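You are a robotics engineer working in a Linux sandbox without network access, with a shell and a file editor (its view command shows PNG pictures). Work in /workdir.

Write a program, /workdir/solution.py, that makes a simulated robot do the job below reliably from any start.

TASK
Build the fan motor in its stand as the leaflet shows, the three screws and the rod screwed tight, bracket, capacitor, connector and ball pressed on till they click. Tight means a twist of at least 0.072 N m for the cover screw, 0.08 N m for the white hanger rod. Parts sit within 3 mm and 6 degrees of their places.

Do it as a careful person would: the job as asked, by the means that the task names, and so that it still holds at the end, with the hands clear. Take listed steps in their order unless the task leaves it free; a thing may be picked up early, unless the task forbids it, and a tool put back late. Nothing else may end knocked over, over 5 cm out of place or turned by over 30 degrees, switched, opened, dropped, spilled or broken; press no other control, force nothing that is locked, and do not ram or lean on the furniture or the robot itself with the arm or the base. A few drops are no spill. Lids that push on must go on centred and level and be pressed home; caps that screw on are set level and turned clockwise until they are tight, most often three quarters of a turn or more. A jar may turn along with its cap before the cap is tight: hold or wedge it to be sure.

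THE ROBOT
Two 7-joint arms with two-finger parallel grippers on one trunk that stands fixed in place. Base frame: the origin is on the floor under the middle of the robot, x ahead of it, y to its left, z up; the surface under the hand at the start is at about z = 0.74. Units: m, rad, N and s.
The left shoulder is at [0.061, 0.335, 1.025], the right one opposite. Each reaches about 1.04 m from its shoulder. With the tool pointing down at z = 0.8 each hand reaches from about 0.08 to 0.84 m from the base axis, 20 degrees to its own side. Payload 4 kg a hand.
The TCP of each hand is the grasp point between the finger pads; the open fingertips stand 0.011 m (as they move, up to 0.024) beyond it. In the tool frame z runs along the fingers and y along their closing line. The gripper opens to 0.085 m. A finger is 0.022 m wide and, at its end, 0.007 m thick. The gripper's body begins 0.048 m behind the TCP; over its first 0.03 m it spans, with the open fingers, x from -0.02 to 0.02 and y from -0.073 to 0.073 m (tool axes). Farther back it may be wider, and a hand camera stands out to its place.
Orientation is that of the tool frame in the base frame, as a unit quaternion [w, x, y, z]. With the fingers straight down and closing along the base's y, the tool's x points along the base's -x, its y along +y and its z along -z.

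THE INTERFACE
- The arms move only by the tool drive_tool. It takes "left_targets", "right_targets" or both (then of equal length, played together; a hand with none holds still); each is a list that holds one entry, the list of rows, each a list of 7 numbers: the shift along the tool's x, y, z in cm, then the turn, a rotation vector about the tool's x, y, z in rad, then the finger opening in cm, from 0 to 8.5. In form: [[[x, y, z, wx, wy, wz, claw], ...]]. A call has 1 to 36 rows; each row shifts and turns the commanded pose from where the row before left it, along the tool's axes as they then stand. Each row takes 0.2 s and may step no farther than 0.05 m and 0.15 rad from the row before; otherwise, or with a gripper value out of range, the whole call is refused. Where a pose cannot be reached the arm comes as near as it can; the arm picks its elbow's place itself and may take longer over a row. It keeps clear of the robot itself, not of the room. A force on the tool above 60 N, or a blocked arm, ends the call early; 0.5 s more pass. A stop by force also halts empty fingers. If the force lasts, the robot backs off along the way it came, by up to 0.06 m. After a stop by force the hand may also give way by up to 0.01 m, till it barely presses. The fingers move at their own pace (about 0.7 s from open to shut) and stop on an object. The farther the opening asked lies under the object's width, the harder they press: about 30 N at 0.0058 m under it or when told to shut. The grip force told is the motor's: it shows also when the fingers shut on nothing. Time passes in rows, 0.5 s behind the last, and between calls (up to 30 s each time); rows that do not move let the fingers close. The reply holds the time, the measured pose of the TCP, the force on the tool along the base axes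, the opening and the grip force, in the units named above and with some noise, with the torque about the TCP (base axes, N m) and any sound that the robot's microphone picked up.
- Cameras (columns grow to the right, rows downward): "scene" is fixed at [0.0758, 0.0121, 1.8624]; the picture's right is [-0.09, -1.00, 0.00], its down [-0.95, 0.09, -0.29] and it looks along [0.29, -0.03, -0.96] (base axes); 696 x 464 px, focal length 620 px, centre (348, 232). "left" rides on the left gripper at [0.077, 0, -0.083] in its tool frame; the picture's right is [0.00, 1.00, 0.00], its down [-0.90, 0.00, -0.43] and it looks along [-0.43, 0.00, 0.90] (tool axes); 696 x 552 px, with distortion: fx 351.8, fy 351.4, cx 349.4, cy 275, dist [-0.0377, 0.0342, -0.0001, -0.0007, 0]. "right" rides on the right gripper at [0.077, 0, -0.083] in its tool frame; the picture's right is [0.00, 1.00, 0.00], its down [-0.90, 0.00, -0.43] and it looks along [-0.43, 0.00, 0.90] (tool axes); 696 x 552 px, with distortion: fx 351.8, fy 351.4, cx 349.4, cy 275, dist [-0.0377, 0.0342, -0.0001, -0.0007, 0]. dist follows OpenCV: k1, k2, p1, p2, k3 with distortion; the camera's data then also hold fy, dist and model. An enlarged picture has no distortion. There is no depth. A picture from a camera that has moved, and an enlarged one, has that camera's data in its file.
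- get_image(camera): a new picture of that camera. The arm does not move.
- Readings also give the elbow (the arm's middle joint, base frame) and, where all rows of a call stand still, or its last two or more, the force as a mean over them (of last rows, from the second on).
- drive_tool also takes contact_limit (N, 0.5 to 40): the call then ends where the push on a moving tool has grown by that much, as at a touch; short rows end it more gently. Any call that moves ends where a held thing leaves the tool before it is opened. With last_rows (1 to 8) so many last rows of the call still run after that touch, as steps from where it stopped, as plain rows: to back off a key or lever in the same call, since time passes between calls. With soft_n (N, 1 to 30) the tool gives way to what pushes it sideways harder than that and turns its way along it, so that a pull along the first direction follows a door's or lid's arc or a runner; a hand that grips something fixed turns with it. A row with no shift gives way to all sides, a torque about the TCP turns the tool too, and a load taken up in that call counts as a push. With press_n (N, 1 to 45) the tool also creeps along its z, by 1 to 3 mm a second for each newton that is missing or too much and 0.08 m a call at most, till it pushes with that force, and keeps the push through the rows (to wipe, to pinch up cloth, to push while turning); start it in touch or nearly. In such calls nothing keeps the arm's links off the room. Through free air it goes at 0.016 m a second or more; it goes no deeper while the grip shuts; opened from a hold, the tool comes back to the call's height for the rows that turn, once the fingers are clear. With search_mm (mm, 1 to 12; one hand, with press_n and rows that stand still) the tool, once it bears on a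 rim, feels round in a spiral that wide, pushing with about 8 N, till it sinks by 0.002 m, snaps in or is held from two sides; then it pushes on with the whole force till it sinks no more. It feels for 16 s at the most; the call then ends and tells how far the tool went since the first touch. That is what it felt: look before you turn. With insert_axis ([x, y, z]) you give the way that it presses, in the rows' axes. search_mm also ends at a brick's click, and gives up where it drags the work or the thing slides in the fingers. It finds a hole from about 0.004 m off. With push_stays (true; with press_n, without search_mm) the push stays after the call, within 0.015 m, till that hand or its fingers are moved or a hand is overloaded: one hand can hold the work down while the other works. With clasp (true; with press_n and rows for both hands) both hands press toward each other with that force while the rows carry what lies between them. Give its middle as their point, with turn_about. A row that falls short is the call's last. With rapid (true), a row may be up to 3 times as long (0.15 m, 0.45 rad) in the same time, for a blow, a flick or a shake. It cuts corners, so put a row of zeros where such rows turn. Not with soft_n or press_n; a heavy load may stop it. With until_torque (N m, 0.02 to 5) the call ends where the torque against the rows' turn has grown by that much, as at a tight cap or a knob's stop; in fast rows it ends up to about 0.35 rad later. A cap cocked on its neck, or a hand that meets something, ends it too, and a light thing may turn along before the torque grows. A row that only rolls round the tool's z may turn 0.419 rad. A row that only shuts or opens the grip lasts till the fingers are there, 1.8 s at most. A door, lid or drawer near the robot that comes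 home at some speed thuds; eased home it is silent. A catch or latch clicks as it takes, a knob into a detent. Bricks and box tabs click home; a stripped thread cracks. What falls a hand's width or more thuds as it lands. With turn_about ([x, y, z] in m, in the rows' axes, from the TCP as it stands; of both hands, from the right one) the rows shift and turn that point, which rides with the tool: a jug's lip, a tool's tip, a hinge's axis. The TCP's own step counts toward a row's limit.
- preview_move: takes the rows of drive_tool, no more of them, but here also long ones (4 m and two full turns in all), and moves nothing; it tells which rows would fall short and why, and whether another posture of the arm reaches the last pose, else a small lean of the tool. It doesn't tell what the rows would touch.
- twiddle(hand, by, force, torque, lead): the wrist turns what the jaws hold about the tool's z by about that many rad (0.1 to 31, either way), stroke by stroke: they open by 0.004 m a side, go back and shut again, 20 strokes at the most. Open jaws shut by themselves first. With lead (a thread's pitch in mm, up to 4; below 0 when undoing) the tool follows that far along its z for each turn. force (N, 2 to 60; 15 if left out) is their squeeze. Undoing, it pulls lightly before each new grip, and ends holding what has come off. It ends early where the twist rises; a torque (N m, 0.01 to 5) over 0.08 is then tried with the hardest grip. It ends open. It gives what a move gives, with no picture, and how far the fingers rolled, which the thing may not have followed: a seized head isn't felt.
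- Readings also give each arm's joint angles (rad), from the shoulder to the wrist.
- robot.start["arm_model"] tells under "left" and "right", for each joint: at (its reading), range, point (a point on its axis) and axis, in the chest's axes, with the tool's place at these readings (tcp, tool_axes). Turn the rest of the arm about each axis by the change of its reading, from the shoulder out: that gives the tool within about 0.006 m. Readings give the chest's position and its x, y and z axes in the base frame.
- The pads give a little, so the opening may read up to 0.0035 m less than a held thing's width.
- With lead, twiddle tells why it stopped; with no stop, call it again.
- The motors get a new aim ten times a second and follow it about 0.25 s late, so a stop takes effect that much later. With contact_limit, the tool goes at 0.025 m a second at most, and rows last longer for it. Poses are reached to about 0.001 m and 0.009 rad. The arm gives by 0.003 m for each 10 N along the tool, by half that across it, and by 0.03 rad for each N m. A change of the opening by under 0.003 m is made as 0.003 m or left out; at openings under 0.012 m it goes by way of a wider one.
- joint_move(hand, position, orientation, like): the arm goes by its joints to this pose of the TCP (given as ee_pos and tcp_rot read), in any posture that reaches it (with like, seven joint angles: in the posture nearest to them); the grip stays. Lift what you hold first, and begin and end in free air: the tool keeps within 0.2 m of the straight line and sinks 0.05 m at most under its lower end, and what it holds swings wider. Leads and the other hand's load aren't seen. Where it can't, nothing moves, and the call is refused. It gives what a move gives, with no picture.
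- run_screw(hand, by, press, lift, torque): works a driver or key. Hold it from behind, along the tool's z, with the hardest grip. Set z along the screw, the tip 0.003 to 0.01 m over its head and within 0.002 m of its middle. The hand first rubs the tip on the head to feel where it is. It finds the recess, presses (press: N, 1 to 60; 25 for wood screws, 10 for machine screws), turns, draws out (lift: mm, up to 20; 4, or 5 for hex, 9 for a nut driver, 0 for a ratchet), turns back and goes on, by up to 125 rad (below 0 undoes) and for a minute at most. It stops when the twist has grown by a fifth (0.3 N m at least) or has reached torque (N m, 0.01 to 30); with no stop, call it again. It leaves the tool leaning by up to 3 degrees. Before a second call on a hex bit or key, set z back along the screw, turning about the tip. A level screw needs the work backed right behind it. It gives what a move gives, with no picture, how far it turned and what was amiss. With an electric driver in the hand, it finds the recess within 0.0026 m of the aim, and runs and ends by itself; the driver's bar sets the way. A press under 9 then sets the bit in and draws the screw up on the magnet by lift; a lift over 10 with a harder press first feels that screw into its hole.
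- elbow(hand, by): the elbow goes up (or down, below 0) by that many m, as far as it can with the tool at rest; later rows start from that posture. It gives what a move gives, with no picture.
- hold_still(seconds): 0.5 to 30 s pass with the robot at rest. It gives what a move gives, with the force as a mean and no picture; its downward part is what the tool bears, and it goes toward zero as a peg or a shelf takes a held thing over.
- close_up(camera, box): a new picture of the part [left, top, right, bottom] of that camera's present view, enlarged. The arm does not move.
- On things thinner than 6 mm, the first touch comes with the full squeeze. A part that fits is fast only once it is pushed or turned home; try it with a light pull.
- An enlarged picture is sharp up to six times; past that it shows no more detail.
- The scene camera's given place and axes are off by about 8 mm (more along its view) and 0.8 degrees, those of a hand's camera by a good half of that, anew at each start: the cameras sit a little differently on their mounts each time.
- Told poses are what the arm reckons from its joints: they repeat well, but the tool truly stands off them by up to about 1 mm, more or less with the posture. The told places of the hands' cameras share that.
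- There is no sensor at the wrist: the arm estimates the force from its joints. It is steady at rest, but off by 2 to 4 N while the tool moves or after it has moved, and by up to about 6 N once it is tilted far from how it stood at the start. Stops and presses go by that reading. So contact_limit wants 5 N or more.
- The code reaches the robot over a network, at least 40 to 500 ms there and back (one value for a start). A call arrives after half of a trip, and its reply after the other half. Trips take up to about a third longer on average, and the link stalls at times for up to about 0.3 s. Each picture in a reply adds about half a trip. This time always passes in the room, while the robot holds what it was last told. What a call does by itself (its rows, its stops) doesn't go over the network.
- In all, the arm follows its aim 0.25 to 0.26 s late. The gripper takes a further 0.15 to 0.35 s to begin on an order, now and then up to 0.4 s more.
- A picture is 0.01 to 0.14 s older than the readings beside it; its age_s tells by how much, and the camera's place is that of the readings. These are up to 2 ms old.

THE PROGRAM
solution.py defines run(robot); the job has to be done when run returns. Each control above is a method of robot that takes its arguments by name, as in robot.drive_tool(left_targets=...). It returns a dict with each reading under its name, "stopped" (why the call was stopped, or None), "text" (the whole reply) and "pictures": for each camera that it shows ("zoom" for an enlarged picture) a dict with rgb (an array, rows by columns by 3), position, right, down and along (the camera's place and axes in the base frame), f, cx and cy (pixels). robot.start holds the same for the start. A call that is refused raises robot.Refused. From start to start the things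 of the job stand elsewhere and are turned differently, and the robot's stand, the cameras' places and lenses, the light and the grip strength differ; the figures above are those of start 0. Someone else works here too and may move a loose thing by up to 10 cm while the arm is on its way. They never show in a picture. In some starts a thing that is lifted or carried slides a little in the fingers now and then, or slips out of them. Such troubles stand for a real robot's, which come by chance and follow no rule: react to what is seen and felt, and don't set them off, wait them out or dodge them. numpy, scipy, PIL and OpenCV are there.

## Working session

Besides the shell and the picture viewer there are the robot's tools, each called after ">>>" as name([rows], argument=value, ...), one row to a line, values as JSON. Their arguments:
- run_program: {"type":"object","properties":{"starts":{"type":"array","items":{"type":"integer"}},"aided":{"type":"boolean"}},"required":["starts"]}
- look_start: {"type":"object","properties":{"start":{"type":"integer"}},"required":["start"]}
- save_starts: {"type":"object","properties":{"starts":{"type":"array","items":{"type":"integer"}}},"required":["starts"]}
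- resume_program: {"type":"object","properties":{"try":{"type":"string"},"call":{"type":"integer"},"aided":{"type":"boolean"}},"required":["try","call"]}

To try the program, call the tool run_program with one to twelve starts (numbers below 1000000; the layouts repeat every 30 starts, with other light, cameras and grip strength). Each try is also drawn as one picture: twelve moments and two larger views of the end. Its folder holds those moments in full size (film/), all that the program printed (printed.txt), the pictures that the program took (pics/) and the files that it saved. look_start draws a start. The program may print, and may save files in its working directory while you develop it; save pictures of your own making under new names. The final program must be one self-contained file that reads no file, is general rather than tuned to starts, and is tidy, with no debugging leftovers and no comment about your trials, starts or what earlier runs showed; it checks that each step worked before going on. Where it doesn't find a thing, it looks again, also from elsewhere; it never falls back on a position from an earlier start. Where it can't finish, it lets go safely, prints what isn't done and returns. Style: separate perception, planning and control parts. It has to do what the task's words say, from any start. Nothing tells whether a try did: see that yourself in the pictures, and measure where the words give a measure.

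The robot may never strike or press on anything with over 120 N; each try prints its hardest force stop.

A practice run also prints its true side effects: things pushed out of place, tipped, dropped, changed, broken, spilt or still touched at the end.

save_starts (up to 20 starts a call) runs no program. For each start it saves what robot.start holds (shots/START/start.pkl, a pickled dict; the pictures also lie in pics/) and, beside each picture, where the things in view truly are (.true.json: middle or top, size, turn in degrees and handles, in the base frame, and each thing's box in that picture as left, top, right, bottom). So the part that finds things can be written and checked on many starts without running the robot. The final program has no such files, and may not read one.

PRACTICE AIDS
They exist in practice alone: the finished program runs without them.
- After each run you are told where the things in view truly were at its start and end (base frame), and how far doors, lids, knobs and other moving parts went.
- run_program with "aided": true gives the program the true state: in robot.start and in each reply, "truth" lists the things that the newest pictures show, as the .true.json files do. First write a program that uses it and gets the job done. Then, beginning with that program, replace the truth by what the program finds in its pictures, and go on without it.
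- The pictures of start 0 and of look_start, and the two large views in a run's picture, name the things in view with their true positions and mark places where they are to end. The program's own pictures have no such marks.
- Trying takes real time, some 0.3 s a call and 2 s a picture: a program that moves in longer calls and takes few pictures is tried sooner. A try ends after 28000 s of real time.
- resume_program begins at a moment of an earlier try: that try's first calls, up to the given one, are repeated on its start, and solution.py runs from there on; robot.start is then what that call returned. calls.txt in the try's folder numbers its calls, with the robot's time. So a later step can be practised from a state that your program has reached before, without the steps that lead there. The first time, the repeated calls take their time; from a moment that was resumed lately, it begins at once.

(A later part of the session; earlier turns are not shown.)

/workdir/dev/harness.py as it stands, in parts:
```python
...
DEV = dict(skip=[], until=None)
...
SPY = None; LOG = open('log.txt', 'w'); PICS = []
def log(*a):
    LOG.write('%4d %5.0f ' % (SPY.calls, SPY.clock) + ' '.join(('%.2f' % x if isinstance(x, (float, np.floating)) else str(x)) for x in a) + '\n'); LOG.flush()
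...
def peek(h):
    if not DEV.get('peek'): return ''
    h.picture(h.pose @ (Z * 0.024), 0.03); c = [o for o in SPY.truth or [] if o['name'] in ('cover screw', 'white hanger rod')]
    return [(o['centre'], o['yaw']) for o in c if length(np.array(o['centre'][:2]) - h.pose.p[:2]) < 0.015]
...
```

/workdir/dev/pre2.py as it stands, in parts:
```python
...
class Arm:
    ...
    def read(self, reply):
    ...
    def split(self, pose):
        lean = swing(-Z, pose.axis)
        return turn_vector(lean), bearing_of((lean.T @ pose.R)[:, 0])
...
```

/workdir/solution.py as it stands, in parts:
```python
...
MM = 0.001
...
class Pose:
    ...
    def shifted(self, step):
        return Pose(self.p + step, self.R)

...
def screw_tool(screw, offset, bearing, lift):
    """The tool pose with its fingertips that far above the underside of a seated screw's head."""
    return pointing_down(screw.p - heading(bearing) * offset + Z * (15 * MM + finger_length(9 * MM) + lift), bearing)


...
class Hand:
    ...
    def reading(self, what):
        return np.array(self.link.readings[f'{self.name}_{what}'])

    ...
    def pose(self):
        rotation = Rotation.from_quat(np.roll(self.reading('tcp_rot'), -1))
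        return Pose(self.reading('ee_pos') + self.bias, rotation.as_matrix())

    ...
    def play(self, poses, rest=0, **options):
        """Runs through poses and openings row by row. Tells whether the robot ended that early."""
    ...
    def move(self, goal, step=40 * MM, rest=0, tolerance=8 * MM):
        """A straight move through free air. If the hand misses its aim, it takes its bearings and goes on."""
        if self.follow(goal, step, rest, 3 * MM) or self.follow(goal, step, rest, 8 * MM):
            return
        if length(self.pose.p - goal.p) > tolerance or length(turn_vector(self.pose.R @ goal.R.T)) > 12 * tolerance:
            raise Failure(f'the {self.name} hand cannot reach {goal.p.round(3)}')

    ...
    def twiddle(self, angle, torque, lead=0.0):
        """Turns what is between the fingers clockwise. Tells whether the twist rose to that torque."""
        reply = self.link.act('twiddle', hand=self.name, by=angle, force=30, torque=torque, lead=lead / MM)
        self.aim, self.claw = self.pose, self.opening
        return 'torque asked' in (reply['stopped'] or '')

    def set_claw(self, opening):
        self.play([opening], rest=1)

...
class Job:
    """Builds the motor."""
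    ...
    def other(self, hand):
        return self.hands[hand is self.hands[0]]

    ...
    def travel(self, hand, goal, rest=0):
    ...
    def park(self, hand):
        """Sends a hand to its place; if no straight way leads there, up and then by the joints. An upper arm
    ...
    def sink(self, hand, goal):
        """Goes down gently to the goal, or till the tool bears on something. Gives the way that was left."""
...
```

```bash
cd /workdir; grep -h "slip twist" runs/*/log.txt runs/*/printed.txt 2>/dev/null | cut -c1-120 | sort | uniq | head -50; grep -n -A14 "def twiddle" src/f_control.py; grep -h -i "twiddle\|twist" runs/041_start15[12]/log.txt | cut -c1-260 | head
```

```text
 349   650   slip twist [0.21, -0.01, 0.08] 9.00 grip 34.90
 364   748   slip twist [-0.2, -0.11, -0.04] 8.80 grip 34.80
175:    def twiddle(self, angle, torque, lead=0.0):
176-        """Turns what is between the fingers clockwise. Tells whether the twist rose to that torque."""
177-        reply = self.link.act('twiddle', hand=self.name, by=angle, force=30, torque=torque, lead=lead / MM)
178-        self.aim, self.claw = self.pose, self.opening
179-        return 'torque asked' in (reply['stopped'] or '')
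180-
181-    def set_claw(self, opening):
182-        self.play([opening], rest=1)
183-
184-    def spread(self):
185-        """Takes the fingers out of the camera's sight with the next move."""
186-        self.claw = max(self.claw, 0.06)
187-
188-    def picture(self, point, radius, others=()):
189-        """An enlarged picture of what lies within the radius round the point."""
 909  1897 !! twiddle ['fingers rolled: 6.004', 'strokes: 3']
 909  1897   twiddled False (6.0, 0.15, 0.0015) (569.3 158.0 946.8) bearing 178 32.80 
 910  1922 !! twiddle ['the twist at the wrist rose to the torque asked for', 'fingers rolled: 1.658', 'strokes: 3', 'stopped: the twist at the wrist rose to the torque asked for']
 910  1922   twiddled True (6.0, 0.15, 0.0015) (569.5 158.7 946.8) bearing -44 32.80 
 916  2090 !! twiddle ['fingers rolled: 6.004', 'strokes: 3']
 916  2090   twiddled False (6.0, 0.15, 0.0015) (568.2 108.1 947.5) bearing 173 32.80 
 917  2116 !! twiddle ['the twist at the wrist rose to the torque asked for', 'fingers rolled: 1.641', 'strokes: 3', 'stopped: the twist at the wrist rose to the torque asked for']
 917  2116   twiddled True (6.0, 0.15, 0.0015) (567.7 107.7 947.9) bearing -47 32.80 
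```

```bash
cd /workdir; for r in 004 006 009 010 011 016 019; do echo "== $r"; grep -i "twist\|moment\|twiddl" runs/${r}_start0/printed.txt | cut -c1-230 | head -14; done; for r in 025_start0 026_start0 026_start6 028_start0 029_start4; do echo "== $r"; grep -i "twist\|twiddl" runs/$r/log.txt | cut -c1-230 | head -14; done
```

```text
== 004
left_moment: [-0.02, -0.08, 0.0]
right_moment: [0.14, -0.22, -0.09]
== 006
left_moment: [-0.06, 0.08, 0.02]
right_moment: [0.19, -0.07, -0.09]
left_moment: [-0.13, 0.11, 0.03]
right_moment: [0.2, -0.07, -0.09]
== 009
left_moment: [0.11, -0.03, 0.1]
left_moment: [0.09, 0.22, 0.07]
left_moment: [0.09, 0.1, 0.1]
left_moment: [-0.01, 0.17, 0.05]
== 010
left_moment: [-0.07, -0.29, 0.15]
left_moment: [-0.03, -0.21, -0.01]
left_moment: [0.14, 0.01, 0.06]
left_moment: [0.12, 0.01, 0.08]
left_moment: [0.1, 0.22, 0.03]
== 011
left_moment: [-0.22, 0.16, 0.08]
== 016
twiddle 0.134 [-0.17  0.03 -0.03] [0.1 0.6 0.6] -0.03 0.0144 0.8155 ['fingers rolled: 0.017', 'strokes: 2', 'stopped: the twist at the wrist rose to the torque asked for']
twiddle -0.2 [ 0.09 -0.27  0.  ] [-1.2  0.2 -2. ] -0.002 0.0144 0.8155 ['fingers rolled: 0.401', 'strokes: 1']
== 019
twist 0.019999999999999997
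twist -0.07
twist -0.09000000000000001
twist 0.1
== 025_start0
 411   888   twist 0.007
 416   900   twist 0.051
 421   914   twist -0.001
 426   928   twist 0.111
== 026_start0
 307   639   twist -0.162 open 0.00
 312   652   twist -0.023 open 8.80
 317   665   twist 0.012 open 8.80
 322   678   twist 0.181 open 8.80
 327   692   twist 0.053 open 5.10
 332   705   twist 0.022 open 5.10
 337   718   twist 0.071 open 0.00
 342   731   twist -0.065 open 8.80
 347   744   twist -0.027 open 8.80
 352   757   twist -0.051 open 8.80
 357   770   twist 0.176 open 8.80
 362   783   twist 0.118 open 6.70
 441   969   twist 0.074 open 8.80
 446   982   twist -0.121 open 8.80
== 026_start6
 338   638   twist -0.020 open 0.00
 343   650   twist 0.100 open 0.00
 348   662   twist 0.017 open 0.00
 353   674   twist -0.028 open 0.00
 358   686   twist -0.035 open 0.00
 363   698   twist 0.029 open 0.00
 368   710   twist 0.011 open 0.00
 373   722   twist -0.008 open 0.00
 378   735   twist -0.006 open 0.00
 383   747   twist 0.019 open 0.00
 388   759   twist -0.014 open 0.00
 393   771   twist 0.038 open 0.00
 398   784   twist 0.003 open 0.00
 403   796   twist 0.083 open 0.00
== 028_start0
 317   654 !! twiddle ['fingers rolled: 0.401', 'strokes: 1']
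 318   654   twiddled False (0.4, 0.12) (544.8 7.4 816.4) bearing -12 14.40 [([0.547, 0.007, 0.787], 51.0)]
 342   710 !! twiddle ['fingers rolled: 0.401', 'strokes: 1']
 343   710   twiddled False (0.4, 0.12) (545.5 5.9 815.9) bearing -13 14.40 [([0.547, 0.007, 0.786], 34.0)]
 367   764 !! twiddle ['fingers rolled: 0.401', 'strokes: 1']
 368   764   twiddled False (0.4, 0.12) (545.5 6.2 815.8) bearing -12 14.70 [([0.547, 0.007, 0.786], -13.0)]
 390   807 !! twiddle ['fingers rolled: 0.401', 'strokes: 1']
 391   807   twiddled False (0.4, 0.12) (545.4 6.0 816.1) bearing -13 14.70 [([0.547, 0.007, 0.786], -16.0)]
 413   850 !! twiddle ['fingers rolled: 0.401', 'strokes: 1']
 414   850   twiddled False (0.4, 0.12) (545.0 6.4 816.1) bearing -12 14.40 [([0.546, 0.007, 0.786], -17.0)]
 436   894 !! twiddle ['fingers rolled: 0.401', 'strokes: 1']
 437   894   twiddled False (0.4, 0.12) (545.2 5.4 815.8) bearing -13 14.40 [([0.547, 0.007, 0.786], -19.0)]
 459   937 !! twiddle ['fingers rolled: 0.401', 'strokes: 1']
 460   937   twiddled False (0.4, 0.12) (545.1 6.1 815.9) bearing -12 14.40 [([0.546, 0.007, 0.786], -22.0)]
== 029_start4
 364   748   slip twist [-0.2, -0.11, -0.04] 8.80 grip 34.80
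```

```bash
cd /workdir; grep -n -i "twiddle" runs/016_start0/printed.txt runs/017_start0/printed.txt runs/018_start0/printed.txt runs/015_start0/printed.txt 2>/dev/null | cut -c1-260 | head -20; grep -n -B6 -A10 "twiddle" runs/016_start0/solution.py | tail -60; ls runs | cut -d_ -f1 | uniq | tr '\n' ' '; grep -l "0.22, 0.3)" runs/*/solution.py
```

```text
runs/016_start0/printed.txt:42:twiddle 0.134 [-0.17  0.03 -0.03] [0.1 0.6 0.6] -0.03 0.0144 0.8155 ['fingers rolled: 0.017', 'strokes: 2', 'stopped: the twist at the wrist rose to the torque asked for']
runs/016_start0/printed.txt:43:twiddle -0.2 [ 0.09 -0.27  0.  ] [-1.2  0.2 -2. ] -0.002 0.0144 0.8155 ['fingers rolled: 0.401', 'strokes: 1']
226-        R.grip(0.016); R.drive([roll(-0.1)]); R.drive([roll(0.1)]); R.grip(claw,3); log('claw %g'%claw); R.zoom(e+Z*0.795,0.012,'r%g_0'%claw)
227-        for k in range(4):
228-            R.drive([roll(0.1)]); log('  roll')
229-        R.zoom(e+Z*0.795,0.012,'r%g_1'%claw)
230-        R.grip(0.016,3); log('  open'); R.drive([roll(-0.4)])
231-    for tq in (0.07,0.12):
232:        r=R.read(robot.twiddle(hand='right',by=0.4,force=30,torque=tq,lead=1.0)); log('twiddle'); R.aim=R.pose
233-        R.move(at(0.2,0.796,0.002)); R.drive([at(0.2,zz,0.002)])
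234-    R.move(R.aim.shifted(Z*0.1))
235-    rng=np.random.default_rng(0); data=[]
236-    g0=pointing_down([0.42,0.33,0.95],0.3); L.move(g0)
237-    for mode in range(5):
238-        for k in range(10):
239-            g=g0.shifted(rng.uniform(-2,2,3)*MM)
240-            if mode==0: L.drive([g.shifted(Z*0.004)]); L.drive([g])
241-            if mode==1: L.drive([g.shifted(Z*0.02),g.shifted(Z*0.02),g])
242-            if mode==2: L.drive([g@Pose(np.array([4,4,-4])*MM,turn([0.02,0.02,0.03])),g])
002 004 005 006 007 008 009 010 011 012 013 014 015 016 017 018 019 020 021 022 023 024 025 026 027 028 029 030 031 032 033 034 035 036 037 038 039 040 041 042 runs/027_start0/solution.py
runs/028_start0/solution.py
```

```bash
cd /workdir; sed -n 1,45p runs/016_start0/printed.txt | cut -c1-200; grep -i "twiddl" runs/027_start0/log.txt | cut -c1-220 | head -40; sed -n '/^def screw_tool/,/^def plan_rod/p' src/e_planning.py; sed -n '/^SCREW = /,/^$/p' src/c_parts.py; sed -n '/^def likeness/,/^$/p' src/d_perception.py
```

```text
low 1.569 [-0.06 -0.28 -0.09] [ 0.9 -0.1  3.3] -0.088 0.0157 0.8168 []
shut 1.569 [ 0.19 -0.15 -0.13] [-2.2 -2.2  3.2] -0.152 0.0088 0.8162 []
turned -1.581 [-0.3  -0.24 -0.15] [ 1.9 -1.6  5. ] -0.145 0.0088 0.8158 []
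low 1.566 [-0.05  0.07 -0.16] [-0.6  0.6  3.4] -0.159 0.0157 0.8167 []
shut 1.569 [-0.16  0.05 -0.07] [-1.8 -1.1  3.1] -0.082 0.0088 0.8161 []
turned -1.584 [-0.23 -0.22 -0.16] [ 1.  -2.5  2.9] -0.147 0.0088 0.8159 []
low 1.566 [ 0.   -0.01 -0.01] [0.2 0.4 2.9] -0.008 0.0157 0.8172 []
shut 1.569 [-0.06  0.1  -0.05] [ 0.1 -1.7  1.8] -0.058 0.0088 0.8156 []
turned -1.579 [-0.01 -0.23 -0.19] [ 2.4 -4.7  1.3] -0.167 0.0088 0.8154 []
low 1.566 [-0.02 -0.2  -0.12] [-2.2 -0.4  4. ] -0.126 0.0157 0.8169 []
shut 1.566 [-0.05 -0.24 -0.08] [-4.2 -2.2  3.1] -0.102 0.0088 0.8163 []
turned -1.588 [-0.03 -0.17 -0.16] [ 0.9 -5.8  4.3] -0.123 0.0088 0.8156 []
low 1.562 [ 0.06 -0.06 -0.18] [-1.1 -0.3  2.6] -0.183 0.0157 0.8168 []
shut 1.564 [-0.21  0.04 -0.12] [-1.5 -2.2  3. ] -0.131 0.0088 0.8162 []
turned -1.584 [-0.01 -0.33 -0.03] [ 0.7 -4.2  3.1] -0.0 0.0088 0.8156 []
open -1.586 [-0.06 -0.12  0.02] [-1.6 -0.3  0.4] 0.028 0.0157 0.8159 []
low 0.187 [-0.27 -0.04 -0.17] [0.5 0.5 1.1] -0.172 0.0157 0.8153 []
claw 0.016 0.193 [-0.04 -0.02 -0.16] [0.8 0.1 3. ] -0.162 0.0157 0.8155 []
  roll 0.091 [ 0.01 -0.14 -0.09] [0.  0.3 2.7] -0.091 0.016 0.8152 []
  roll -0.012 [-0.2  -0.27  0.05] [0.2 2.6 3.3] 0.042 0.016 0.8154 []
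  roll -0.112 [-0.15  0.07 -0.04] [1.5 2.8 4.3] -0.052 0.0157 0.8154 []
  roll -0.209 [-0.06 -0.2  -0.24] [0.2 1.6 3.9] -0.245 0.016 0.8153 []
  open -0.209 [-0.07 -0.18 -0.24] [0.2 1.7 3.8] -0.245 0.0157 0.8153 []
claw 0 0.19 [-0.08 -0.21 -0.07] [ 4.2 -0.6  2.2] -0.069 0.0088 0.8153 []
  roll 0.093 [-0.17 -0.29  0.01] [ 5.  -0.4  2.3] 0.008 0.0088 0.8153 []
  roll -0.012 [-0.04 -0.24 -0.1 ] [ 4.9 -2.1  2.2] -0.101 0.0088 0.8154 []
  roll -0.109 [-0.22 -0.26  0.08] [ 4.6 -1.   2.3] 0.077 0.0088 0.8155 []
  roll -0.207 [ 0.   -0.35  0.07] [ 3.2 -0.6  1.9] 0.07 0.0088 0.8156 []
  open -0.204 [-0.14 -0.3  -0.07] [-1.8  1.1  0.1] -0.07 0.0157 0.8156 []
claw 0.016 0.193 [ 0.04 -0.13 -0.16] [ 0.  -0.6  2. ] -0.158 0.0157 0.8156 []
  roll 0.093 [-0.06 -0.18 -0.06] [0.6 1.3 2.3] -0.065 0.0157 0.8153 []
  roll -0.007 [-0.19 -0.07 -0.13] [0.8 1.4 2. ] -0.136 0.0157 0.8153 []
  roll -0.107 [-0.11 -0.07 -0.08] [0.8 3.2 2.2] -0.09 0.0157 0.8153 []
  roll -0.209 [-0.24 -0.27 -0.16] [0.7 2.7 1.5] -0.168 0.0157 0.8153 []
  open -0.209 [-0.23 -0.25 -0.16] [0.6 2.7 1.4] -0.168 0.0157 0.8153 []
claw 0 0.188 [-0.27 -0.23 -0.15] [4.5 0.4 2.9] -0.149 0.0088 0.8155 []
  roll 0.092 [-0.33 -0.19 -0.02] [4.9 1.5 2.3] -0.021 0.0088 0.8154 []
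  roll -0.012 [-0.2  -0.46 -0.06] [ 3.  -0.2  0.7] -0.06 0.0088 0.8155 []
  roll -0.109 [-0.16 -0.25  0.  ] [ 4.1 -0.4  1.1] 0.0 0.0088 0.8155 []
  roll -0.209 [-0.23 -0.14  0.13] [4.8 0.1 2.6] 0.13 0.0088 0.8155 []
  open -0.209 [-0.25 -0.07  0.02] [-0.5  2.1 -0.6] 0.019 0.0157 0.8155 []
twiddle 0.134 [-0.17  0.03 -0.03] [0.1 0.6 0.6] -0.03 0.0144 0.8155 ['fingers rolled: 0.017', 'strokes: 2', 'stopped: the twist at the wrist rose to the torque asked for']
twiddle -0.2 [ 0.09 -0.27  0.  ] [-1.2  0.2 -2. ] -0.002 0.0144 0.8155 ['fingers rolled: 0.401', 'strokes: 1']
def screw_tool(screw, offset, bearing, lift):
    """The tool pose with its fingertips that far above the underside of a seated screw's head."""
    return pointing_down(screw.p - heading(bearing) * offset + Z * (15 * MM + finger_length(9 * MM) + lift), bearing)


def plan_rod_turning(hands, rod, bracket, things):
SCREW = Shape(
    'screw', [Turned((0, 0), (1.9, 0), (2.3, 0.6), (2.3, 15), (4.4, 15), (4.4, 18.2), (3.6, 20), (0, 20))],
    edges=[circle(4.35, 15), circle(3.6, 20), circle(1.9, 0)], limbs=[(2.3, 1, 2.3, 15), (4.35, 15, 4.35, 18.4)],
    paints=[('steel', True, spots([0], [0], [2, 5, 8, 11, 14])), ('steel', True, band(17.5, 1.5)),
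            ('steel', False, band(8, 8))],
    lies=[lying(Y, 81, 3.3, 10), Pose()], cues=(0.35, 2.5))

def likeness(screw, before, after):
    """How alike two views from one place show the cross in a screw's head: near 1 if it has not turned."""
    top = screw.p + Z * 20 * MM
    disc = np.vstack([ring_points(radius * MM, 0, 0.15 * MM) for radius in np.arange(0.6, 2.5, 0.2)])
    shifts = grid(-0.8 * MM * np.ones(2), 0.8 * MM * np.ones(2), 0.08 * MM)
    old = sample(before.rgb, before.project(top + disc)).mean(-1)
    new = sample(after.rgb, after.project_shifted(top + disc, shifts)).mean(-1)
    return np.max(unit(new - new.mean(1, keepdims=True)) @ unit(old - old.mean()))
```

```bash
cd /workdir; cat dev/mk.sh; cat dev/harness.py; sed -n '/^def plan_screw_strokes/,/^def screw_tool/p' src/e_planning.py
```

```text
#!/bin/bash
# usage: mk.sh ['python options']
cd /workdir; cat src/*.py > /tmp/sol.py; python3 - "$1" <<'P'
import sys
open('/workdir/solution.py','w').write(open('/tmp/sol.py').read()+open('/workdir/dev/harness.py').read().replace('#OPTIONS',sys.argv[1]))
P
python3 -m pyflakes solution.py 2>/dev/null | head; python3 -c "import ast;ast.parse(open('/workdir/solution.py').read())"


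# ---------------- development harness (not part of the final program) ----------------
import pickle, time, traceback, os, glob
np.set_printoptions(precision=1, suppress=True, linewidth=200)
DEV = dict(skip=[], until=None)
#OPTIONS
class Spy:
    def __init__(s, robot): s.r = robot; s.start = robot.start; s.Refused = robot.Refused; s.truth = None; s.calls = 0; s.clock = robot.start.get('clock', 0); s.hist = []
    def __getattr__(s, n):
        def f(**k):
            s.calls += 1
            r = getattr(s.r, n)(**k)
            if r.get('truth'): s.truth = r['truth']['things'] if isinstance(r['truth'], dict) else r['truth']
            s.clock = r.get('clock', s.clock)
            if n != 'close_up': pickle.dump((s.calls, n, k, {x: y for x, y in r.items() if x.startswith(('left', 'right'))}), JOINTS); JOINTS.flush()
            extra = [l for l in r['text'].split('\n') if l.startswith('heard')]
            if r.get('stopped') and 'as much as was asked' not in r['stopped']: extra.append(r['stopped'][:170])
            if n == 'twiddle': extra += [l for l in r['text'].split('\n') if l.startswith(('fingers rolled', 'strokes', 'stopped'))]
            if n == 'elbow': extra.append('elbow')
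            if extra: log('!!', n, extra)
            return r
        return f
SPY = None; LOG = open('log.txt', 'w'); PICS = []
def log(*a):
    LOG.write('%4d %5.0f ' % (SPY.calls, SPY.clock) + ' '.join(('%.2f' % x if isinstance(x, (float, np.floating)) else str(x)) for x in a) + '\n'); LOG.flush()
class V(np.ndarray):
    def __str__(s): return '(' + ' '.join('%.1f' % x for x in np.ravel(s)) + ')'
    __format__ = lambda s, f: str(s)
def mm(p): return np.round(np.asarray(p) * 1e3, 1).view(V)
def deg(p): return 'tilt %.1f yaw %.1f' % (p.tilt / DEG, p.yaw / DEG)
REC = open('rec.pkl', 'wb'); JOINTS = open('joints.pkl', 'wb')
def overlay(tag, view, *things):
    pickle.dump(dict(tag=tag, at=SPY.calls, call=view.call, camera=(view.camera.p, view.camera.R), white=view.white, things=[(s.name, p.p, p.R) for s, p in things], blinds=[(t.shape.name, t.pose.p, t.pose.R, getattr(t.shape, 'opening', 0)) for t in view.blinds], truth=SPY.truth), REC); REC.flush()
    im = np.ascontiguousarray(view.rgb[:, :, ::-1]).astype(np.uint8)
    for (shape, pose), col in zip(things, [(0, 0, 255), (0, 255, 0), (255, 0, 0)] * 9):
        for u in view.project(view.outline(shape, pose)[0]): cv2.circle(im, (int(np.clip(u[0], -999, 2999) * 16), int(np.clip(u[1], -999, 2999) * 16)), 14, col, -1, cv2.LINE_AA, 4)
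    cv2.putText(im, '%d %s' % (SPY.calls, tag), (4, 24), 0, 0.8, (0, 255, 255), 2)
    os.makedirs('ov', exist_ok=True); PICS.append(0); cv2.imwrite('ov/%04d_%03d_%s.jpg' % (SPY.calls, len(PICS), tag.replace(' ', '_')), im)
def truth_of(thing):
    key = thing.shape.name.split()[-1]
    c = [o for o in SPY.truth or [] if key in o['name']]
    if not c: return ''
    o = min(c, key=lambda o: np.linalg.norm(np.array(o['centre']) - thing.middle))
    return 'truth d%s t%s y%s' % (mm(thing.middle - o['centre']), o['tilt'], o['yaw'])
def after(owner, name, hook):
    d = owner if isinstance(owner, dict) else None
    old = d[name] if d else getattr(owner, name)
    def new(*a, **k):
        r = old(*a, **k)
        try: hook(r, *a, **k)
        except Exception: log('hook', name, traceback.format_exc()[-300:])
        return r
    d.__setitem__(name, new) if d else setattr(owner, name, new)
G = globals(); LAST = {}
after(G, 'gripper_shape', lambda r, o: setattr(r, 'opening', o))
after(Job, 'look_twice', lambda r, *a: LAST.update(views=r))
def _cal(r, job, hand): log('calibrated', hand.name, mm(hand.camera_error.p), mm(turn_vector(hand.camera_error.R)), 'motor', mm(job.scene.motor.p), deg(job.scene.motor), 'bias', mm(hand.bias), 'miss', LAST['miss'] * 1e3, 'n', LAST['n'], 'white', hand.white * 100)
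after(G, 'calibrate', lambda r, v, *a: LAST.update(miss=r[2], n=len(v)))
after(Job, 'calibrate', _cal)
def _rec(r, views, shapes, *a):
    log('recognised', len(r), 'of', len(shapes), ' '.join('%s %.2f %d,%d;' % (t.shape.name, t.quality, *(t.middle[:2] * 1e3)) for t in r))
    if len(r) < len(shapes) or len(shapes) < 3:
        for v in views[:8]: v.explain([]); overlay('survey', v, *[(t.shape, t.pose) for t in r])
after(G, 'recognise', _rec)
def _ex(r, job, hand, thing):
    log('examined', hand.name, thing.shape.name, 'q', r[0].quality, mm(r[0].middle), deg(r[0].pose), 'moved', mm(r[0].middle - thing.middle), truth_of(r[0]))
    for v in LAST['views']: overlay('examine', v, (thing.shape, r[0].pose))
after(Job, 'examine', _ex)
def _cg(r, job, hands, thing, *a):
    g = r[0]
    if not g: return log('no grasp')
    c = thing.footing.inv() @ g.tool
    log('grasp', r[1], g.hand.name, 'in footing', mm(c.p), 'lean %.0f' % (angle_between(c.axis, -Z) / DEG), 'tilt %.0f' % (angle_between(g.tool.axis, -Z) / DEG), 'roll %.0f' % (g.hand.arm.roll(g.tool) / DEG), 'open', mm(g.opening))
after(Job, 'choose_grasp', _cg)
def _fit(r, shape, pose, views, reach=0, leeway=None, axes=None):
    if sys._getframe(2).f_code.co_name == 'pick':
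        log('hover', mm(r.p - pose.p), 'edge', views[0].edge_score(shape, r)[0]); overlay('hover', views[0], (shape, r))
    if sys._getframe(2).f_code.co_name == 'fitted' and sys._getframe(3).f_code.co_name == 'inspect': LAST['seen'] = r
import sys
after(G, 'fit', _fit)
after(Job, 'pick', lambda r, job, g, t: log('picked', 'opening', mm(g.hand.opening), 'in hand', mm(g.hand.load.pose.p), 'grip', float(g.hand.reading('gripper_force'))))
after(Job, 'sink', lambda r, job, h, d: log('  sank', h.name, 'left', mm(r), 'at', mm(h.pose.p), 'F', h.reading('force')))
after(Hand, 'picture', lambda r, *a: setattr(r, 'call', SPY.calls))
def _mv(r, h, *a, **k):
    if DEV.get('moves'): log('    moved', h.name, mm(h.aim.p), 'res', mm(h.pose.p - h.aim.p), mm(turn_vector(h.pose.R @ h.aim.R.T)))
after(Hand, 'move', _mv); after(Hand, 'feel', _mv); after(Hand, 'swing_to', _mv)
def _hp(r, thing, tool, views):
    LAST['hviews'] = views; LAST['hedges'] = [round(float(v.edge_score(thing.shape, r)[0]), 2) for v in views]
after(G, 'held_pose', _hp)
_regard = Job.regard
def regard(job, hand):
    old = hand.load.pose; before = hand.carried; r = _regard(job, hand); new = hand.load.pose; s = LAST['spot']; V = LAST['hviews']
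    log('  regard', hand.load.shape.name, 'shift', mm(new @ hand.load.shape.middle - old @ hand.load.shape.middle), 'turn %.1f' % (turn_vector(new.R @ old.R.T)[1] / DEG), 'edges', LAST['hedges'],
        'spot', mm((s.middle - before.middle) @ hand.pose.R), (turn_vector(s.pose.R @ before.pose.R.T) @ hand.pose.R / DEG).view(globals()['V']), 'q', float(s.quality),
        'eye %s' % ('%.0f' % (wrap(bearing_of(V[1].camera.p - before.middle) - lean_and_bearing(hand.pose)[1]) / DEG) if len(V) > 1 else None), truth_of(hand.carried))
    for v in V: overlay('regard', v, (hand.load.shape, hand.carried.pose)); 
    pickle.dump(dict(tag='held', at=SPY.calls, tool=(hand.pose.p, hand.pose.R), before=(before.shape.name, before.pose.p, before.pose.R)), REC)
    return r
Job.regard = regard
_rem = Job.remeasure
def remeasure(job, name, views, *a, **k):
    old = job.scene.built[name]; _rem(job, name, views, *a, **k); new = job.scene.built[name]
    if sys._getframe(1).f_code.co_name != 'inspect': log('  remeasured', name, mm(new.pose.p - old.pose.p), deg(new.pose), 'edges', [round(float(v.edge_score(new.shape, new.pose)[0]), 2) for v in views])
    for v in views: overlay('mate ' + name, v, (new.shape, new.pose))
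Job.remeasure = remeasure
def _spot(r, shape, guess, views, *a):
    LAST['spot'] = r
    if sys._getframe(2).f_code.co_name == 'held_pose': return
    log('  spotted', mm(r.pose.p - guess.p), turn_vector(r.pose.R @ guess.R.T) / DEG, [round(float(v.edge_score(shape, r.pose)[0]), 2) for v in views], truth_of(r))
    for v in views: overlay('spot', v, (shape, r.pose))
after(G, 'spot', _spot)
after(Job, 'lower', lambda r, *a: log('  over seat', mm(r)))
after(Job, 'lay_down', lambda r, job, *a: log('laid down', mm(job.scene.loose[-1].middle), deg(job.scene.loose[-1].pose)))
after(Hand, 'follow', lambda r, h, g, *a: r or log('  MISSED aim', h.name, mm(g.p), mm(h.pose.p - g.p), h.reading('joint angles')))
after(Hand, 'push', lambda r, h, f, s=(): log('  pushed', f, len(s) and (mm(s[1]), mm(s[-1])), mm(h.pose.p), 'F', h.reading('force'), h.link.snapped))
after(Job, 'gauge', lambda r, job, step, *a: log('  gauged', mm(r)))
def peek(h):
    if not DEV.get('peek'): return ''
    h.picture(h.pose @ (Z * 0.024), 0.03); c = [o for o in SPY.truth or [] if o['name'] in ('cover screw', 'white hanger rod')]
    return [(o['centre'], o['yaw']) for o in c if length(np.array(o['centre'][:2]) - h.pose.p[:2]) < 0.015]
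after(Hand, 'twiddle', lambda r, h, *a: log('  twiddled', r, a, mm(h.pose.p), 'bearing %.0f' % (lean_and_bearing(h.pose)[1] / DEG), mm(h.opening), peek(h)))
after(Job, 'nip_screw', lambda r, job, h, *a: log('  nipped', r, peek(h)))
def _lk(r, s, a, b): log('  likeness', float(r)); overlay('head', a, (SCREW, s)); overlay('head', b)
after(G, 'likeness', _lk)
after(Job, 'wind_screw', lambda r, job, h, t, f, l, turns: log('  wound', turns, 'first %.0f last %.0f' % (f / DEG, l / DEG), peek(h)))
after(Job, 'drag', lambda r, job, *a: log('dragged', mm(job.scene.loose[-1].middle)))
after(Hand, 'swing_to', lambda r, h, *a: log('  swung', h.name, mm(h.pose.p), h.reading('joint angles')))
after(Job, 'pass_over', lambda r, *a: log('passed; in hand', mm(r.load.pose.p), 'opening', mm(r.opening)))
def _ins(r, job, step):
    t = job.scene.built[step.name]; V = LAST['views']; s = fit(step.shape, t.pose, V, 2 * MM); e = lambda p: [round(float(v.edge_score(step.shape, p)[0]), 2) for v in V]
    log('inspect', step.name, 'miss', mm(t.pose.p - seat_of(step, job.scene).p), e(t.pose), 'free', mm(s.p - t.pose.p), 'tilt %.1f' % (s.tilt / DEG), e(s), 'yaw %.1f' % (t.pose.yaw / DEG), truth_of(t))
after(Job, 'inspect', _ins)
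def _ma(r, shape, pose, views, *a):
    if shape is SHAFT: log('shaft', mm(r.p - pose.p), [round(float(v.edge_score(shape, r)[0]), 2) for v in views]); [overlay('shaft', v, (shape, r)) for v in views]
after(G, 'moved_aside', _ma)
_print = print
def print(*a): log('PRINT', *a, '' if isinstance(sys.exc_info()[1], Failure) else traceback.format_exc()); _print(*a)
SHAPES = {s.name: s for s in list(G.values()) if isinstance(s, Shape)}
def freeze(job):
    th = lambda t: (t.shape.name, t.pose.p, t.pose.R, t.quality)
    sc = job.scene
    return dict(motor=(sc.motor.p, sc.motor.R), loose=[th(t) for t in sc.loose], fixtures=[th(t) for t in sc.fixtures], built={k: th(t) for k, t in sc.built.items()},
                hands=[(h.bias, h.camera_error.p, h.camera_error.R, h.white, h.aim.p, h.aim.R, h.claw) for h in job.hands], calls=SPY.calls, start={k: (v if k != 'pictures' else {n: dict(p, rgb=p['rgb'][:, :, :1] * 0) for n, p in v.items()}) for k, v in SPY.start.items()}, readings={k: v for k, v in job.link.readings.items() if k != 'pictures'})
def thaw(job, d):
    th = lambda x: Thing(SHAPES[x[0]], Pose(x[1], x[2]), x[3]); sc = job.scene
    job.note_motor(Pose(*d['motor'])); sc.loose = [th(x) for x in d['loose']]; sc.fixtures = [th(x) for x in d['fixtures']]; sc.built = {k: th(x) for k, x in d['built'].items()}
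    job.link.readings = d['readings']
    for h, x in zip(job.hands, d['hands']): h.bias = x[0]; h.camera_error = Pose(x[1], x[2]); h.white = x[3]; h.aim = Pose(x[4], x[5]); h.claw = x[6]
    if abs(NOW['clock'] - d['readings']['clock']) > 2:
        job.link.readings = NOW
        for h in job.hands: h.aim = h.pose; h.claw = h.opening
_work, _set_up, _run = Job.work, Job.set_up, run
STATE = None
def work(job, step):
    if STATE and step.name in STATE['built']: return
    if DEV['until'] == step.name: raise KeyboardInterrupt
    if job.setbacks: return _work(job, step)
    pickle.dump(freeze(job), open('state_%04d.pkl' % SPY.calls, 'wb'))
    log('=====', step.name, 'cpu %.0f' % time.process_time(), time.strftime('%H:%M'))
    return _work(job, step)
def set_up(job):
    if STATE: thaw(job, STATE); DEV.get('test', lambda job: 0)(job)
    else: _set_up(job)
Job.work, Job.set_up = work, set_up
def run(robot):
    global SPY, STATE, NOW
    SPY = Spy(robot); NOW = robot.start
    if robot.start.get('clock', 0) > 1:
        best = None
        for f in glob.glob('/workdir/runs/*_start%s/state_*.pkl' % os.getcwd().split('start')[-1].split('_')[0]):
            d = pickle.load(open(f, 'rb')); e = abs(d['readings']['clock'] - robot.start['clock']) + 1e4 * (d['readings']['clock'] > robot.start['clock'] + 2) + 1e6 * (DEV.get('run', '') not in f) + 1e1 * np.abs(np.array(d['readings']['left_ee_pos']) - robot.start['left_ee_pos']).max()
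            if best is None or e < best[0]: best = (e, f, d)
        STATE = best[2]; SPY.start = STATE['start']; SPY.calls = STATE['calls']; log('resumed', best[:2])
    try: _run(SPY)
    except KeyboardInterrupt: pass
    except Exception: log(traceback.format_exc()); _print(traceback.format_exc()[-600:])
    log('end cpu %.0f' % time.process_time())
def plan_screw_strokes(hands, screw, motor):
    """The hand that turns a screw, how far beside its TCP it holds the head, and the bearings between which
    it turns. In long strokes the head is held near the pads' edge, so that they stay clear of the cover's dome."""
    def judge(option):
        hand, offset, middle = option
        roll = hand.arm.roll(screw_tool(screw, offset, middle, 0))
        first, last = middle + min(np.pi / 2, WRIST_ROLL - roll), middle - min(np.pi / 2, WRIST_ROLL + roll)
        if not hand.arm.reaches(*(screw_tool(screw, offset, b, 0.025) for b in (first, middle, last))):
            return None
        return last - first + np.pi, (hand, offset, first, middle, last)

    outward = bearing_of(screw.p - motor.p)
    plan = cheapest([(0.5 * rank + length(screw.p - hand.arm.shoulder), (hand, offset, middle))
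                     for rank, hand in enumerate(hands)
                     for offset, middle in ((-6.5 * MM, outward), (6.5 * MM, outward + np.pi))], judge)[1]
    if not plan:
        raise Failure('the screw is out of reach')
    return plan


def screw_tool(screw, offset, bearing, lift):
```

```bash
cd /workdir; cat src/f_control.py
```

```text
# ======================================================================================
# Control: the arms
# ======================================================================================

ARM_GIVE = 0.5 * MM     # for each newton of a steady push

# A held part: its pose in the tool frame, the width between the pads, and how it can be put down again.
Load = namedtuple('Load', 'shape pose width resting')


class Link:
    """Passes calls on to the robot and keeps its latest readings."""

    def __init__(self, robot):
        self.robot, self.readings, self.snapped = robot, robot.start, False

    def act(self, control, **arguments):
        try:
            self.readings = getattr(self.robot, control)(**arguments)
        except self.robot.Refused as refusal:
            raise Failure(f'{control} was refused: {refusal}')
        self.snapped |= any('heard' in line and ('snap' in line or 'click' in line)
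                            for line in self.readings['text'].splitlines())
        return self.readings


class Hand:
    """One arm with its gripper and camera."""

    def __init__(self, link, name):
        self.link, self.name = link, name
        self.side = 1 if name == 'left' else -1
        start = link.robot.start
        chest = Pose(start['chest position'], orthonormal(np.array(start['chest axes']).T))
        self.arm = Linkage(start['arm_model'][name], chest, self.side)
        self.home = None            # where it waits
        self.bias = np.zeros(3)     # added to told places, so that both hands agree on the motor
        self.camera_error, self.white = Pose(), np.ones(3)
        self.aim, self.claw, self.load = self.pose, self.opening, None

    def reading(self, what):
        return np.array(self.link.readings[f'{self.name}_{what}'])

    @property
    def pose(self):
        rotation = Rotation.from_quat(np.roll(self.reading('tcp_rot'), -1))
        return Pose(self.reading('ee_pos') + self.bias, rotation.as_matrix())

    @property
    def opening(self):
        return float(self.reading('opening'))

    @property
    def body(self):
        return gripper(self.pose, self.opening)

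    @property
    def forearm(self):
        _, elbow, wrist = self.arm.forward(self.reading('joint angles'))[1][1::2]
        return Thing(FOREARM, Pose(elbow, swing(Z, unit(wrist - elbow))))

    @property
    def twisted(self):
        """Whether the shoulder or the wrist has turned over on passing its straight position. The arm then
        has little room to move."""
        joints = self.reading('joint angles')
        return abs(joints[2]) > np.pi / 2 or (joints[5] < 0 and abs(joints[4]) > np.pi / 2)

    @property
    def carried(self):
        return Thing(self.load.shape, self.pose @ self.load.pose)

    @property
    def outline(self):
        """Points on the gripper and on what it holds, in the tool frame."""
        points = gripper(Pose(), max(self.opening, self.claw)).skin[::2]
        return np.vstack([points, self.load.pose @ self.load.shape.skin[::3]]) if self.load else points

    def holds(self, width):
        return -4 * MM < self.opening - width < 2.5 * MM

    def oversees(self, point):
        return self.side * point[1] > 0 or length((point - self.arm.shoulder)[:2]) < 0.68

    def reluctance(self, point):
        """The cost of sending this hand to a point: it keeps to its own side."""
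        return 4 * max(0, -self.side * point[1])

    def play(self, poses, rest=0, **options):
        """Runs through poses and openings row by row. Tells whether the robot ended that early."""
        rows, start = [], self.aim
        for goal in [*poses, *[None] * rest]:
            step = Pose()
            if isinstance(goal, Pose):
                step, self.aim = self.aim.inv() @ goal, goal
            elif goal is not None:
                self.claw = goal
            rows.append(np.r_[step.p * 100, turn_vector(step.R), min(self.claw, FULL_OPENING) * 100].tolist())
        for first in range(0, len(rows), 36):
            targets = {f'{self.name}_targets': [rows[first:first + 36]]}
            stop = self.link.act('drive_tool', **targets, **options)['stopped']
            if stop:
                course = unit(self.aim.p - start.p)
                on_line = self.aim.shifted(course * ((self.pose.p - self.aim.p) @ course))
                self.aim = on_line if "row's line" in stop else self.pose
                return True
        return False

    def move(self, goal, step=40 * MM, rest=0, tolerance=8 * MM):
        """A straight move through free air. If the hand misses its aim, it takes its bearings and goes on."""
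        if self.follow(goal, step, rest, 3 * MM) or self.follow(goal, step, rest, 8 * MM):
            return
        if length(self.pose.p - goal.p) > tolerance or length(turn_vector(self.pose.R @ goal.R.T)) > 12 * tolerance:
            raise Failure(f'the {self.name} hand cannot reach {goal.p.round(3)}')

    def follow(self, goal, step, rest, tolerance):
        """Goes in legs short enough to keep the elbow up. Rows are relative, so each reading serves to correct
        the idea of where they have put the aim. Tells whether the hand kept to that aim."""
        poses = self.arm.line(self.aim, goal, step)
        long_way = len(poses) > 5
        while poses:
            count = self.arm.leg(self.reading('joint angles'), poses) if long_way else len(poses)
            leg, poses = poses[:count], poses[count:]
            if self.play(leg, 0 if poses else rest):
                raise Failure(f'the {self.name} hand was stopped: {self.link.readings["stopped"]}')
            miss = self.aim.inv() @ self.pose
            if length(miss.p) > tolerance or length(turn_vector(miss.R)) > 0.1:
                self.aim = self.pose
                return False
            self.aim = self.aim @ Pose(0.4 * miss.p, turn(0.2 * turn_vector(miss.R)))
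            if long_way:
                self.raise_elbow()
        return True

    def back_off(self, way):
        self.move(self.aim @ Pose(-Z * way))

    def raise_elbow(self):
        if self.arm.elbow_astray(self.reading('joint angles')):
            self.link.act('elbow', hand=self.name, by=0.3)

    def swing_to(self, goal, like=None):
        """A move by the joints, high above the bench; into the posture with the elbow up, if no other is given."""
        self.link.act('joint_move', hand=self.name, position=(goal.p - self.bias).tolist(),
                      orientation=np.roll(Rotation.from_matrix(goal.R).as_quat(), 1).tolist(),
                      like=(self.arm.posture(goal) if like is None else like).tolist())
        self.aim = goal if length(self.pose.p - goal.p) < 3 * MM else self.pose

    def untwist(self, place):
        """Goes to a place with room all round, and there into the usual posture. A wrist that has turned over
        first straightens, turns back, and bends again."""
        self.swing_to(place, self.reading('joint angles'))
        if self.reading('joint angles')[5] < 0:
            for joints, bend in (self.reading('joint angles'), -0.15), (self.arm.posture(place), 0.15):
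                joints[5] = bend
                self.swing_to(self.arm.forward(joints)[0], joints)
        self.swing_to(place)

    def feel(self, goal, limit=7):
        """Goes towards the goal until the tool touches something. Tells whether it did."""
        return self.play(self.arm.line(self.aim, goal, 4 * MM), contact_limit=limit)

    def push(self, force, offsets=()):
        """Presses straight down with that force for a while, and eases off. Meanwhile the tool may go through
        some offsets from where it stands."""
        way = [self.aim.shifted(offset) for offset in offsets]
        if not self.play(way, 3 if way else 8, press_n=force, insert_axis=(-Z @ self.aim.R).tolist()):
            pressed = self.pose
            self.aim = pressed.shifted(-Z * force * ARM_GIVE)
            self.play([pressed], rest=1)
        self.aim = self.pose

    def twiddle(self, angle, torque, lead=0.0):
        """Turns what is between the fingers clockwise. Tells whether the twist rose to that torque."""
        reply = self.link.act('twiddle', hand=self.name, by=angle, force=30, torque=torque, lead=lead / MM)
        self.aim, self.claw = self.pose, self.opening
        return 'torque asked' in (reply['stopped'] or '')

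    def set_claw(self, opening):
        self.play([opening], rest=1)

    def spread(self):
        """Takes the fingers out of the camera's sight with the next move."""
        self.claw = max(self.claw, 0.06)

    def picture(self, point, radius, others=()):
        """An enlarged picture of what lies within the radius round the point."""
        seen = (self.pose @ CAMERA_ON_TOOL @ self.camera_error).inv() @ point
        lens = self.link.robot.start['pictures'][self.name]
        size = np.array(lens['rgb'].shape[1::-1])
        ray = seen[:2] / seen[2]
        middle = np.array([lens['cx'], lens['cy']]) + lens['f'] * ray * (1 + lens['dist'][0] * ray @ ray)
        half = size * np.clip(radius * lens['f'] * length(seen) / seen[2] ** 2 / size[1], 1 / 12, 1 / 2)
        middle = np.clip(middle, half, size - half)
        reply = self.link.robot.close_up(camera=self.name, box=np.r_[middle - half, middle + half].tolist())
        picture = dict(reply['pictures']['zoom'])
        picture['position'] = picture['position'] + self.bias
        return View(picture, self.camera_error, self.white, [self.body, *others])
```

```bash
cd /workdir; cat > dev/x_tight.py <<'E'
DEV['peek'] = 1; DEV['until'] = 'collar'
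_nip = Job.nip_screw
def nip(job, hand, tool_at, middle):
    LAST['nip'] = (hand, tool_at, middle); return _nip(job, hand, tool_at, middle)
Job.nip_screw = nip
_tight = Job.tighten_screw
def tight(job, step):
    _tight(job, step)
    hand, tool_at, middle = LAST['nip']; screw = tool_at.args[0]
    job.park(job.other(hand)); hand.set_claw(16 * MM)
    top = screw_tool(screw, 0, middle + 0.17, 15 * MM); low = screw_tool(screw, 0, middle + 0.17, -0.3 * MM)
    job.travel(hand, top)
    def yaw():
        y = peek(hand); return y[0][1] if y else None
    def tw(t, by=0.35):
        hand.move(top); job.sink(hand, low)
        r = SPY.twiddle(hand=hand.name, by=by, force=30, torque=t, lead=0); job.link.readings = r
        hand.aim, hand.claw = hand.pose, hand.opening
        rolled = [l for l in r['text'].split('\n') if l.startswith('fingers rolled')]
        hand.set_claw(16 * MM); hand.move(hand.aim.shifted(Z * 0.015))
        log('X', step.name, 't %.3f' % t, rolled, 'STOP' if 'torque asked' in (r['stopped'] or '') else r['stopped'], 'yaw', yaw())
        return r['stopped']
    log('X', step.name, hand.name, 'tight yaw', yaw())
    if step.name == 'screw 1':
        for t in (0.072, 0.08, 0.09, 0.1, 0.115): tw(t)
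        st = [tool_at(middle + a, -0.5 * MM) for a in np.linspace(0.4, -0.4, 9)]; M = {0: [], 1: []}; g = 0
        hand.move(st[0].shifted(Z * 0.015)); job.sink(hand, st[0])
        for k in range(10):
            shut = k % 2
            if shut: hand.set_claw(0)
            for i, p in enumerate(st[1:]):
                hand.play([p])
                if i >= 2: M[shut].append(float(hand.reading('moment')[2] + np.cross(hand.pose.p - screw.p, hand.reading('force'))[2]))
            if shut: g = float(hand.reading('gripper_force'))
            hand.set_claw(16 * MM); hand.play(st[::-1][1:])
        hand.move(hand.aim.shifted(Z * 0.015))
        log('X moment diff %.3f' % (np.mean(M[1]) - np.mean(M[0])), 'sd %.3f' % np.std(M[0]), 'grip', g, 'yaw', yaw())
    else:
        st = [tool_at(middle + a, -0.5 * MM) for a in np.linspace(-0.4, 0.4, 9)]
        hand.move(st[0].shifted(Z * 0.015)); job.sink(hand, st[0]); hand.play([0.0, *st[1:]]); hand.set_claw(16 * MM); hand.move(hand.aim.shifted(Z * 0.015))
        log('X', step.name, 'loosened yaw', yaw())
        for t in (0.03, 0.05, 0.072, 0.08, 0.09):
            for k in range(4 if t < 0.08 else 2):
                if tw(t): break
        for k in range(2): _nip(job, hand, tool_at, middle); log('X', step.name, 'nipped yaw', yaw())
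Job.tighten_screw = tight
E
dev/mk.sh ""; cat dev/x_tight.py >> solution.py; python3 -c "import ast;ast.parse(open('solution.py').read())"; grep -h "grip" runs/041_*/log.txt | grep picked | awk '{print int($NF)}' | sort -n | uniq -c; for d in runs/041_* runs/03[5-8]_*; do echo -n "$(basename $d):$(grep picked $d/log.txt | head -1 | awk '{print int($NF)}') "; done
```

```text
      1 24
      3 25
      4 27
     12 28
      7 29
      7 30
     16 31
     18 32
     18 33
     27 34
     36 35
      5 36
     25 37
     20 38
      3 39
     13 41
      2 42
041_start151:41 041_start152:34 041_start154:35 041_start156:32 041_start157:31 041_start158:35 041_start160:29 041_start164:32 041_start167:34 041_start169:37 041_start171:39 041_start172:37 035_start40:32 036_start35:42 036_start41:36 036_start42:27 036_start43:38 036_start45:38 036_start46:38 036_start48:29 036_start50:33 036_start51:27 036_start53:37 036_start54:33 036_start55:37 037_start56:39 037_start57:29 037_start58:34 037_start59:29 037_start60:37 037_start61:44 037_start62:36 037_start65:32 037_start66:43 037_start68:37 037_start71:36 037_start84:42 038_start100:30 038_start104:28 038_start107:31 038_start109:37 038_start112:40 038_start116:29 038_start91:30 038_start92:39 038_start94:39 038_start96:32 038_start97:38 038_start98:26 
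```

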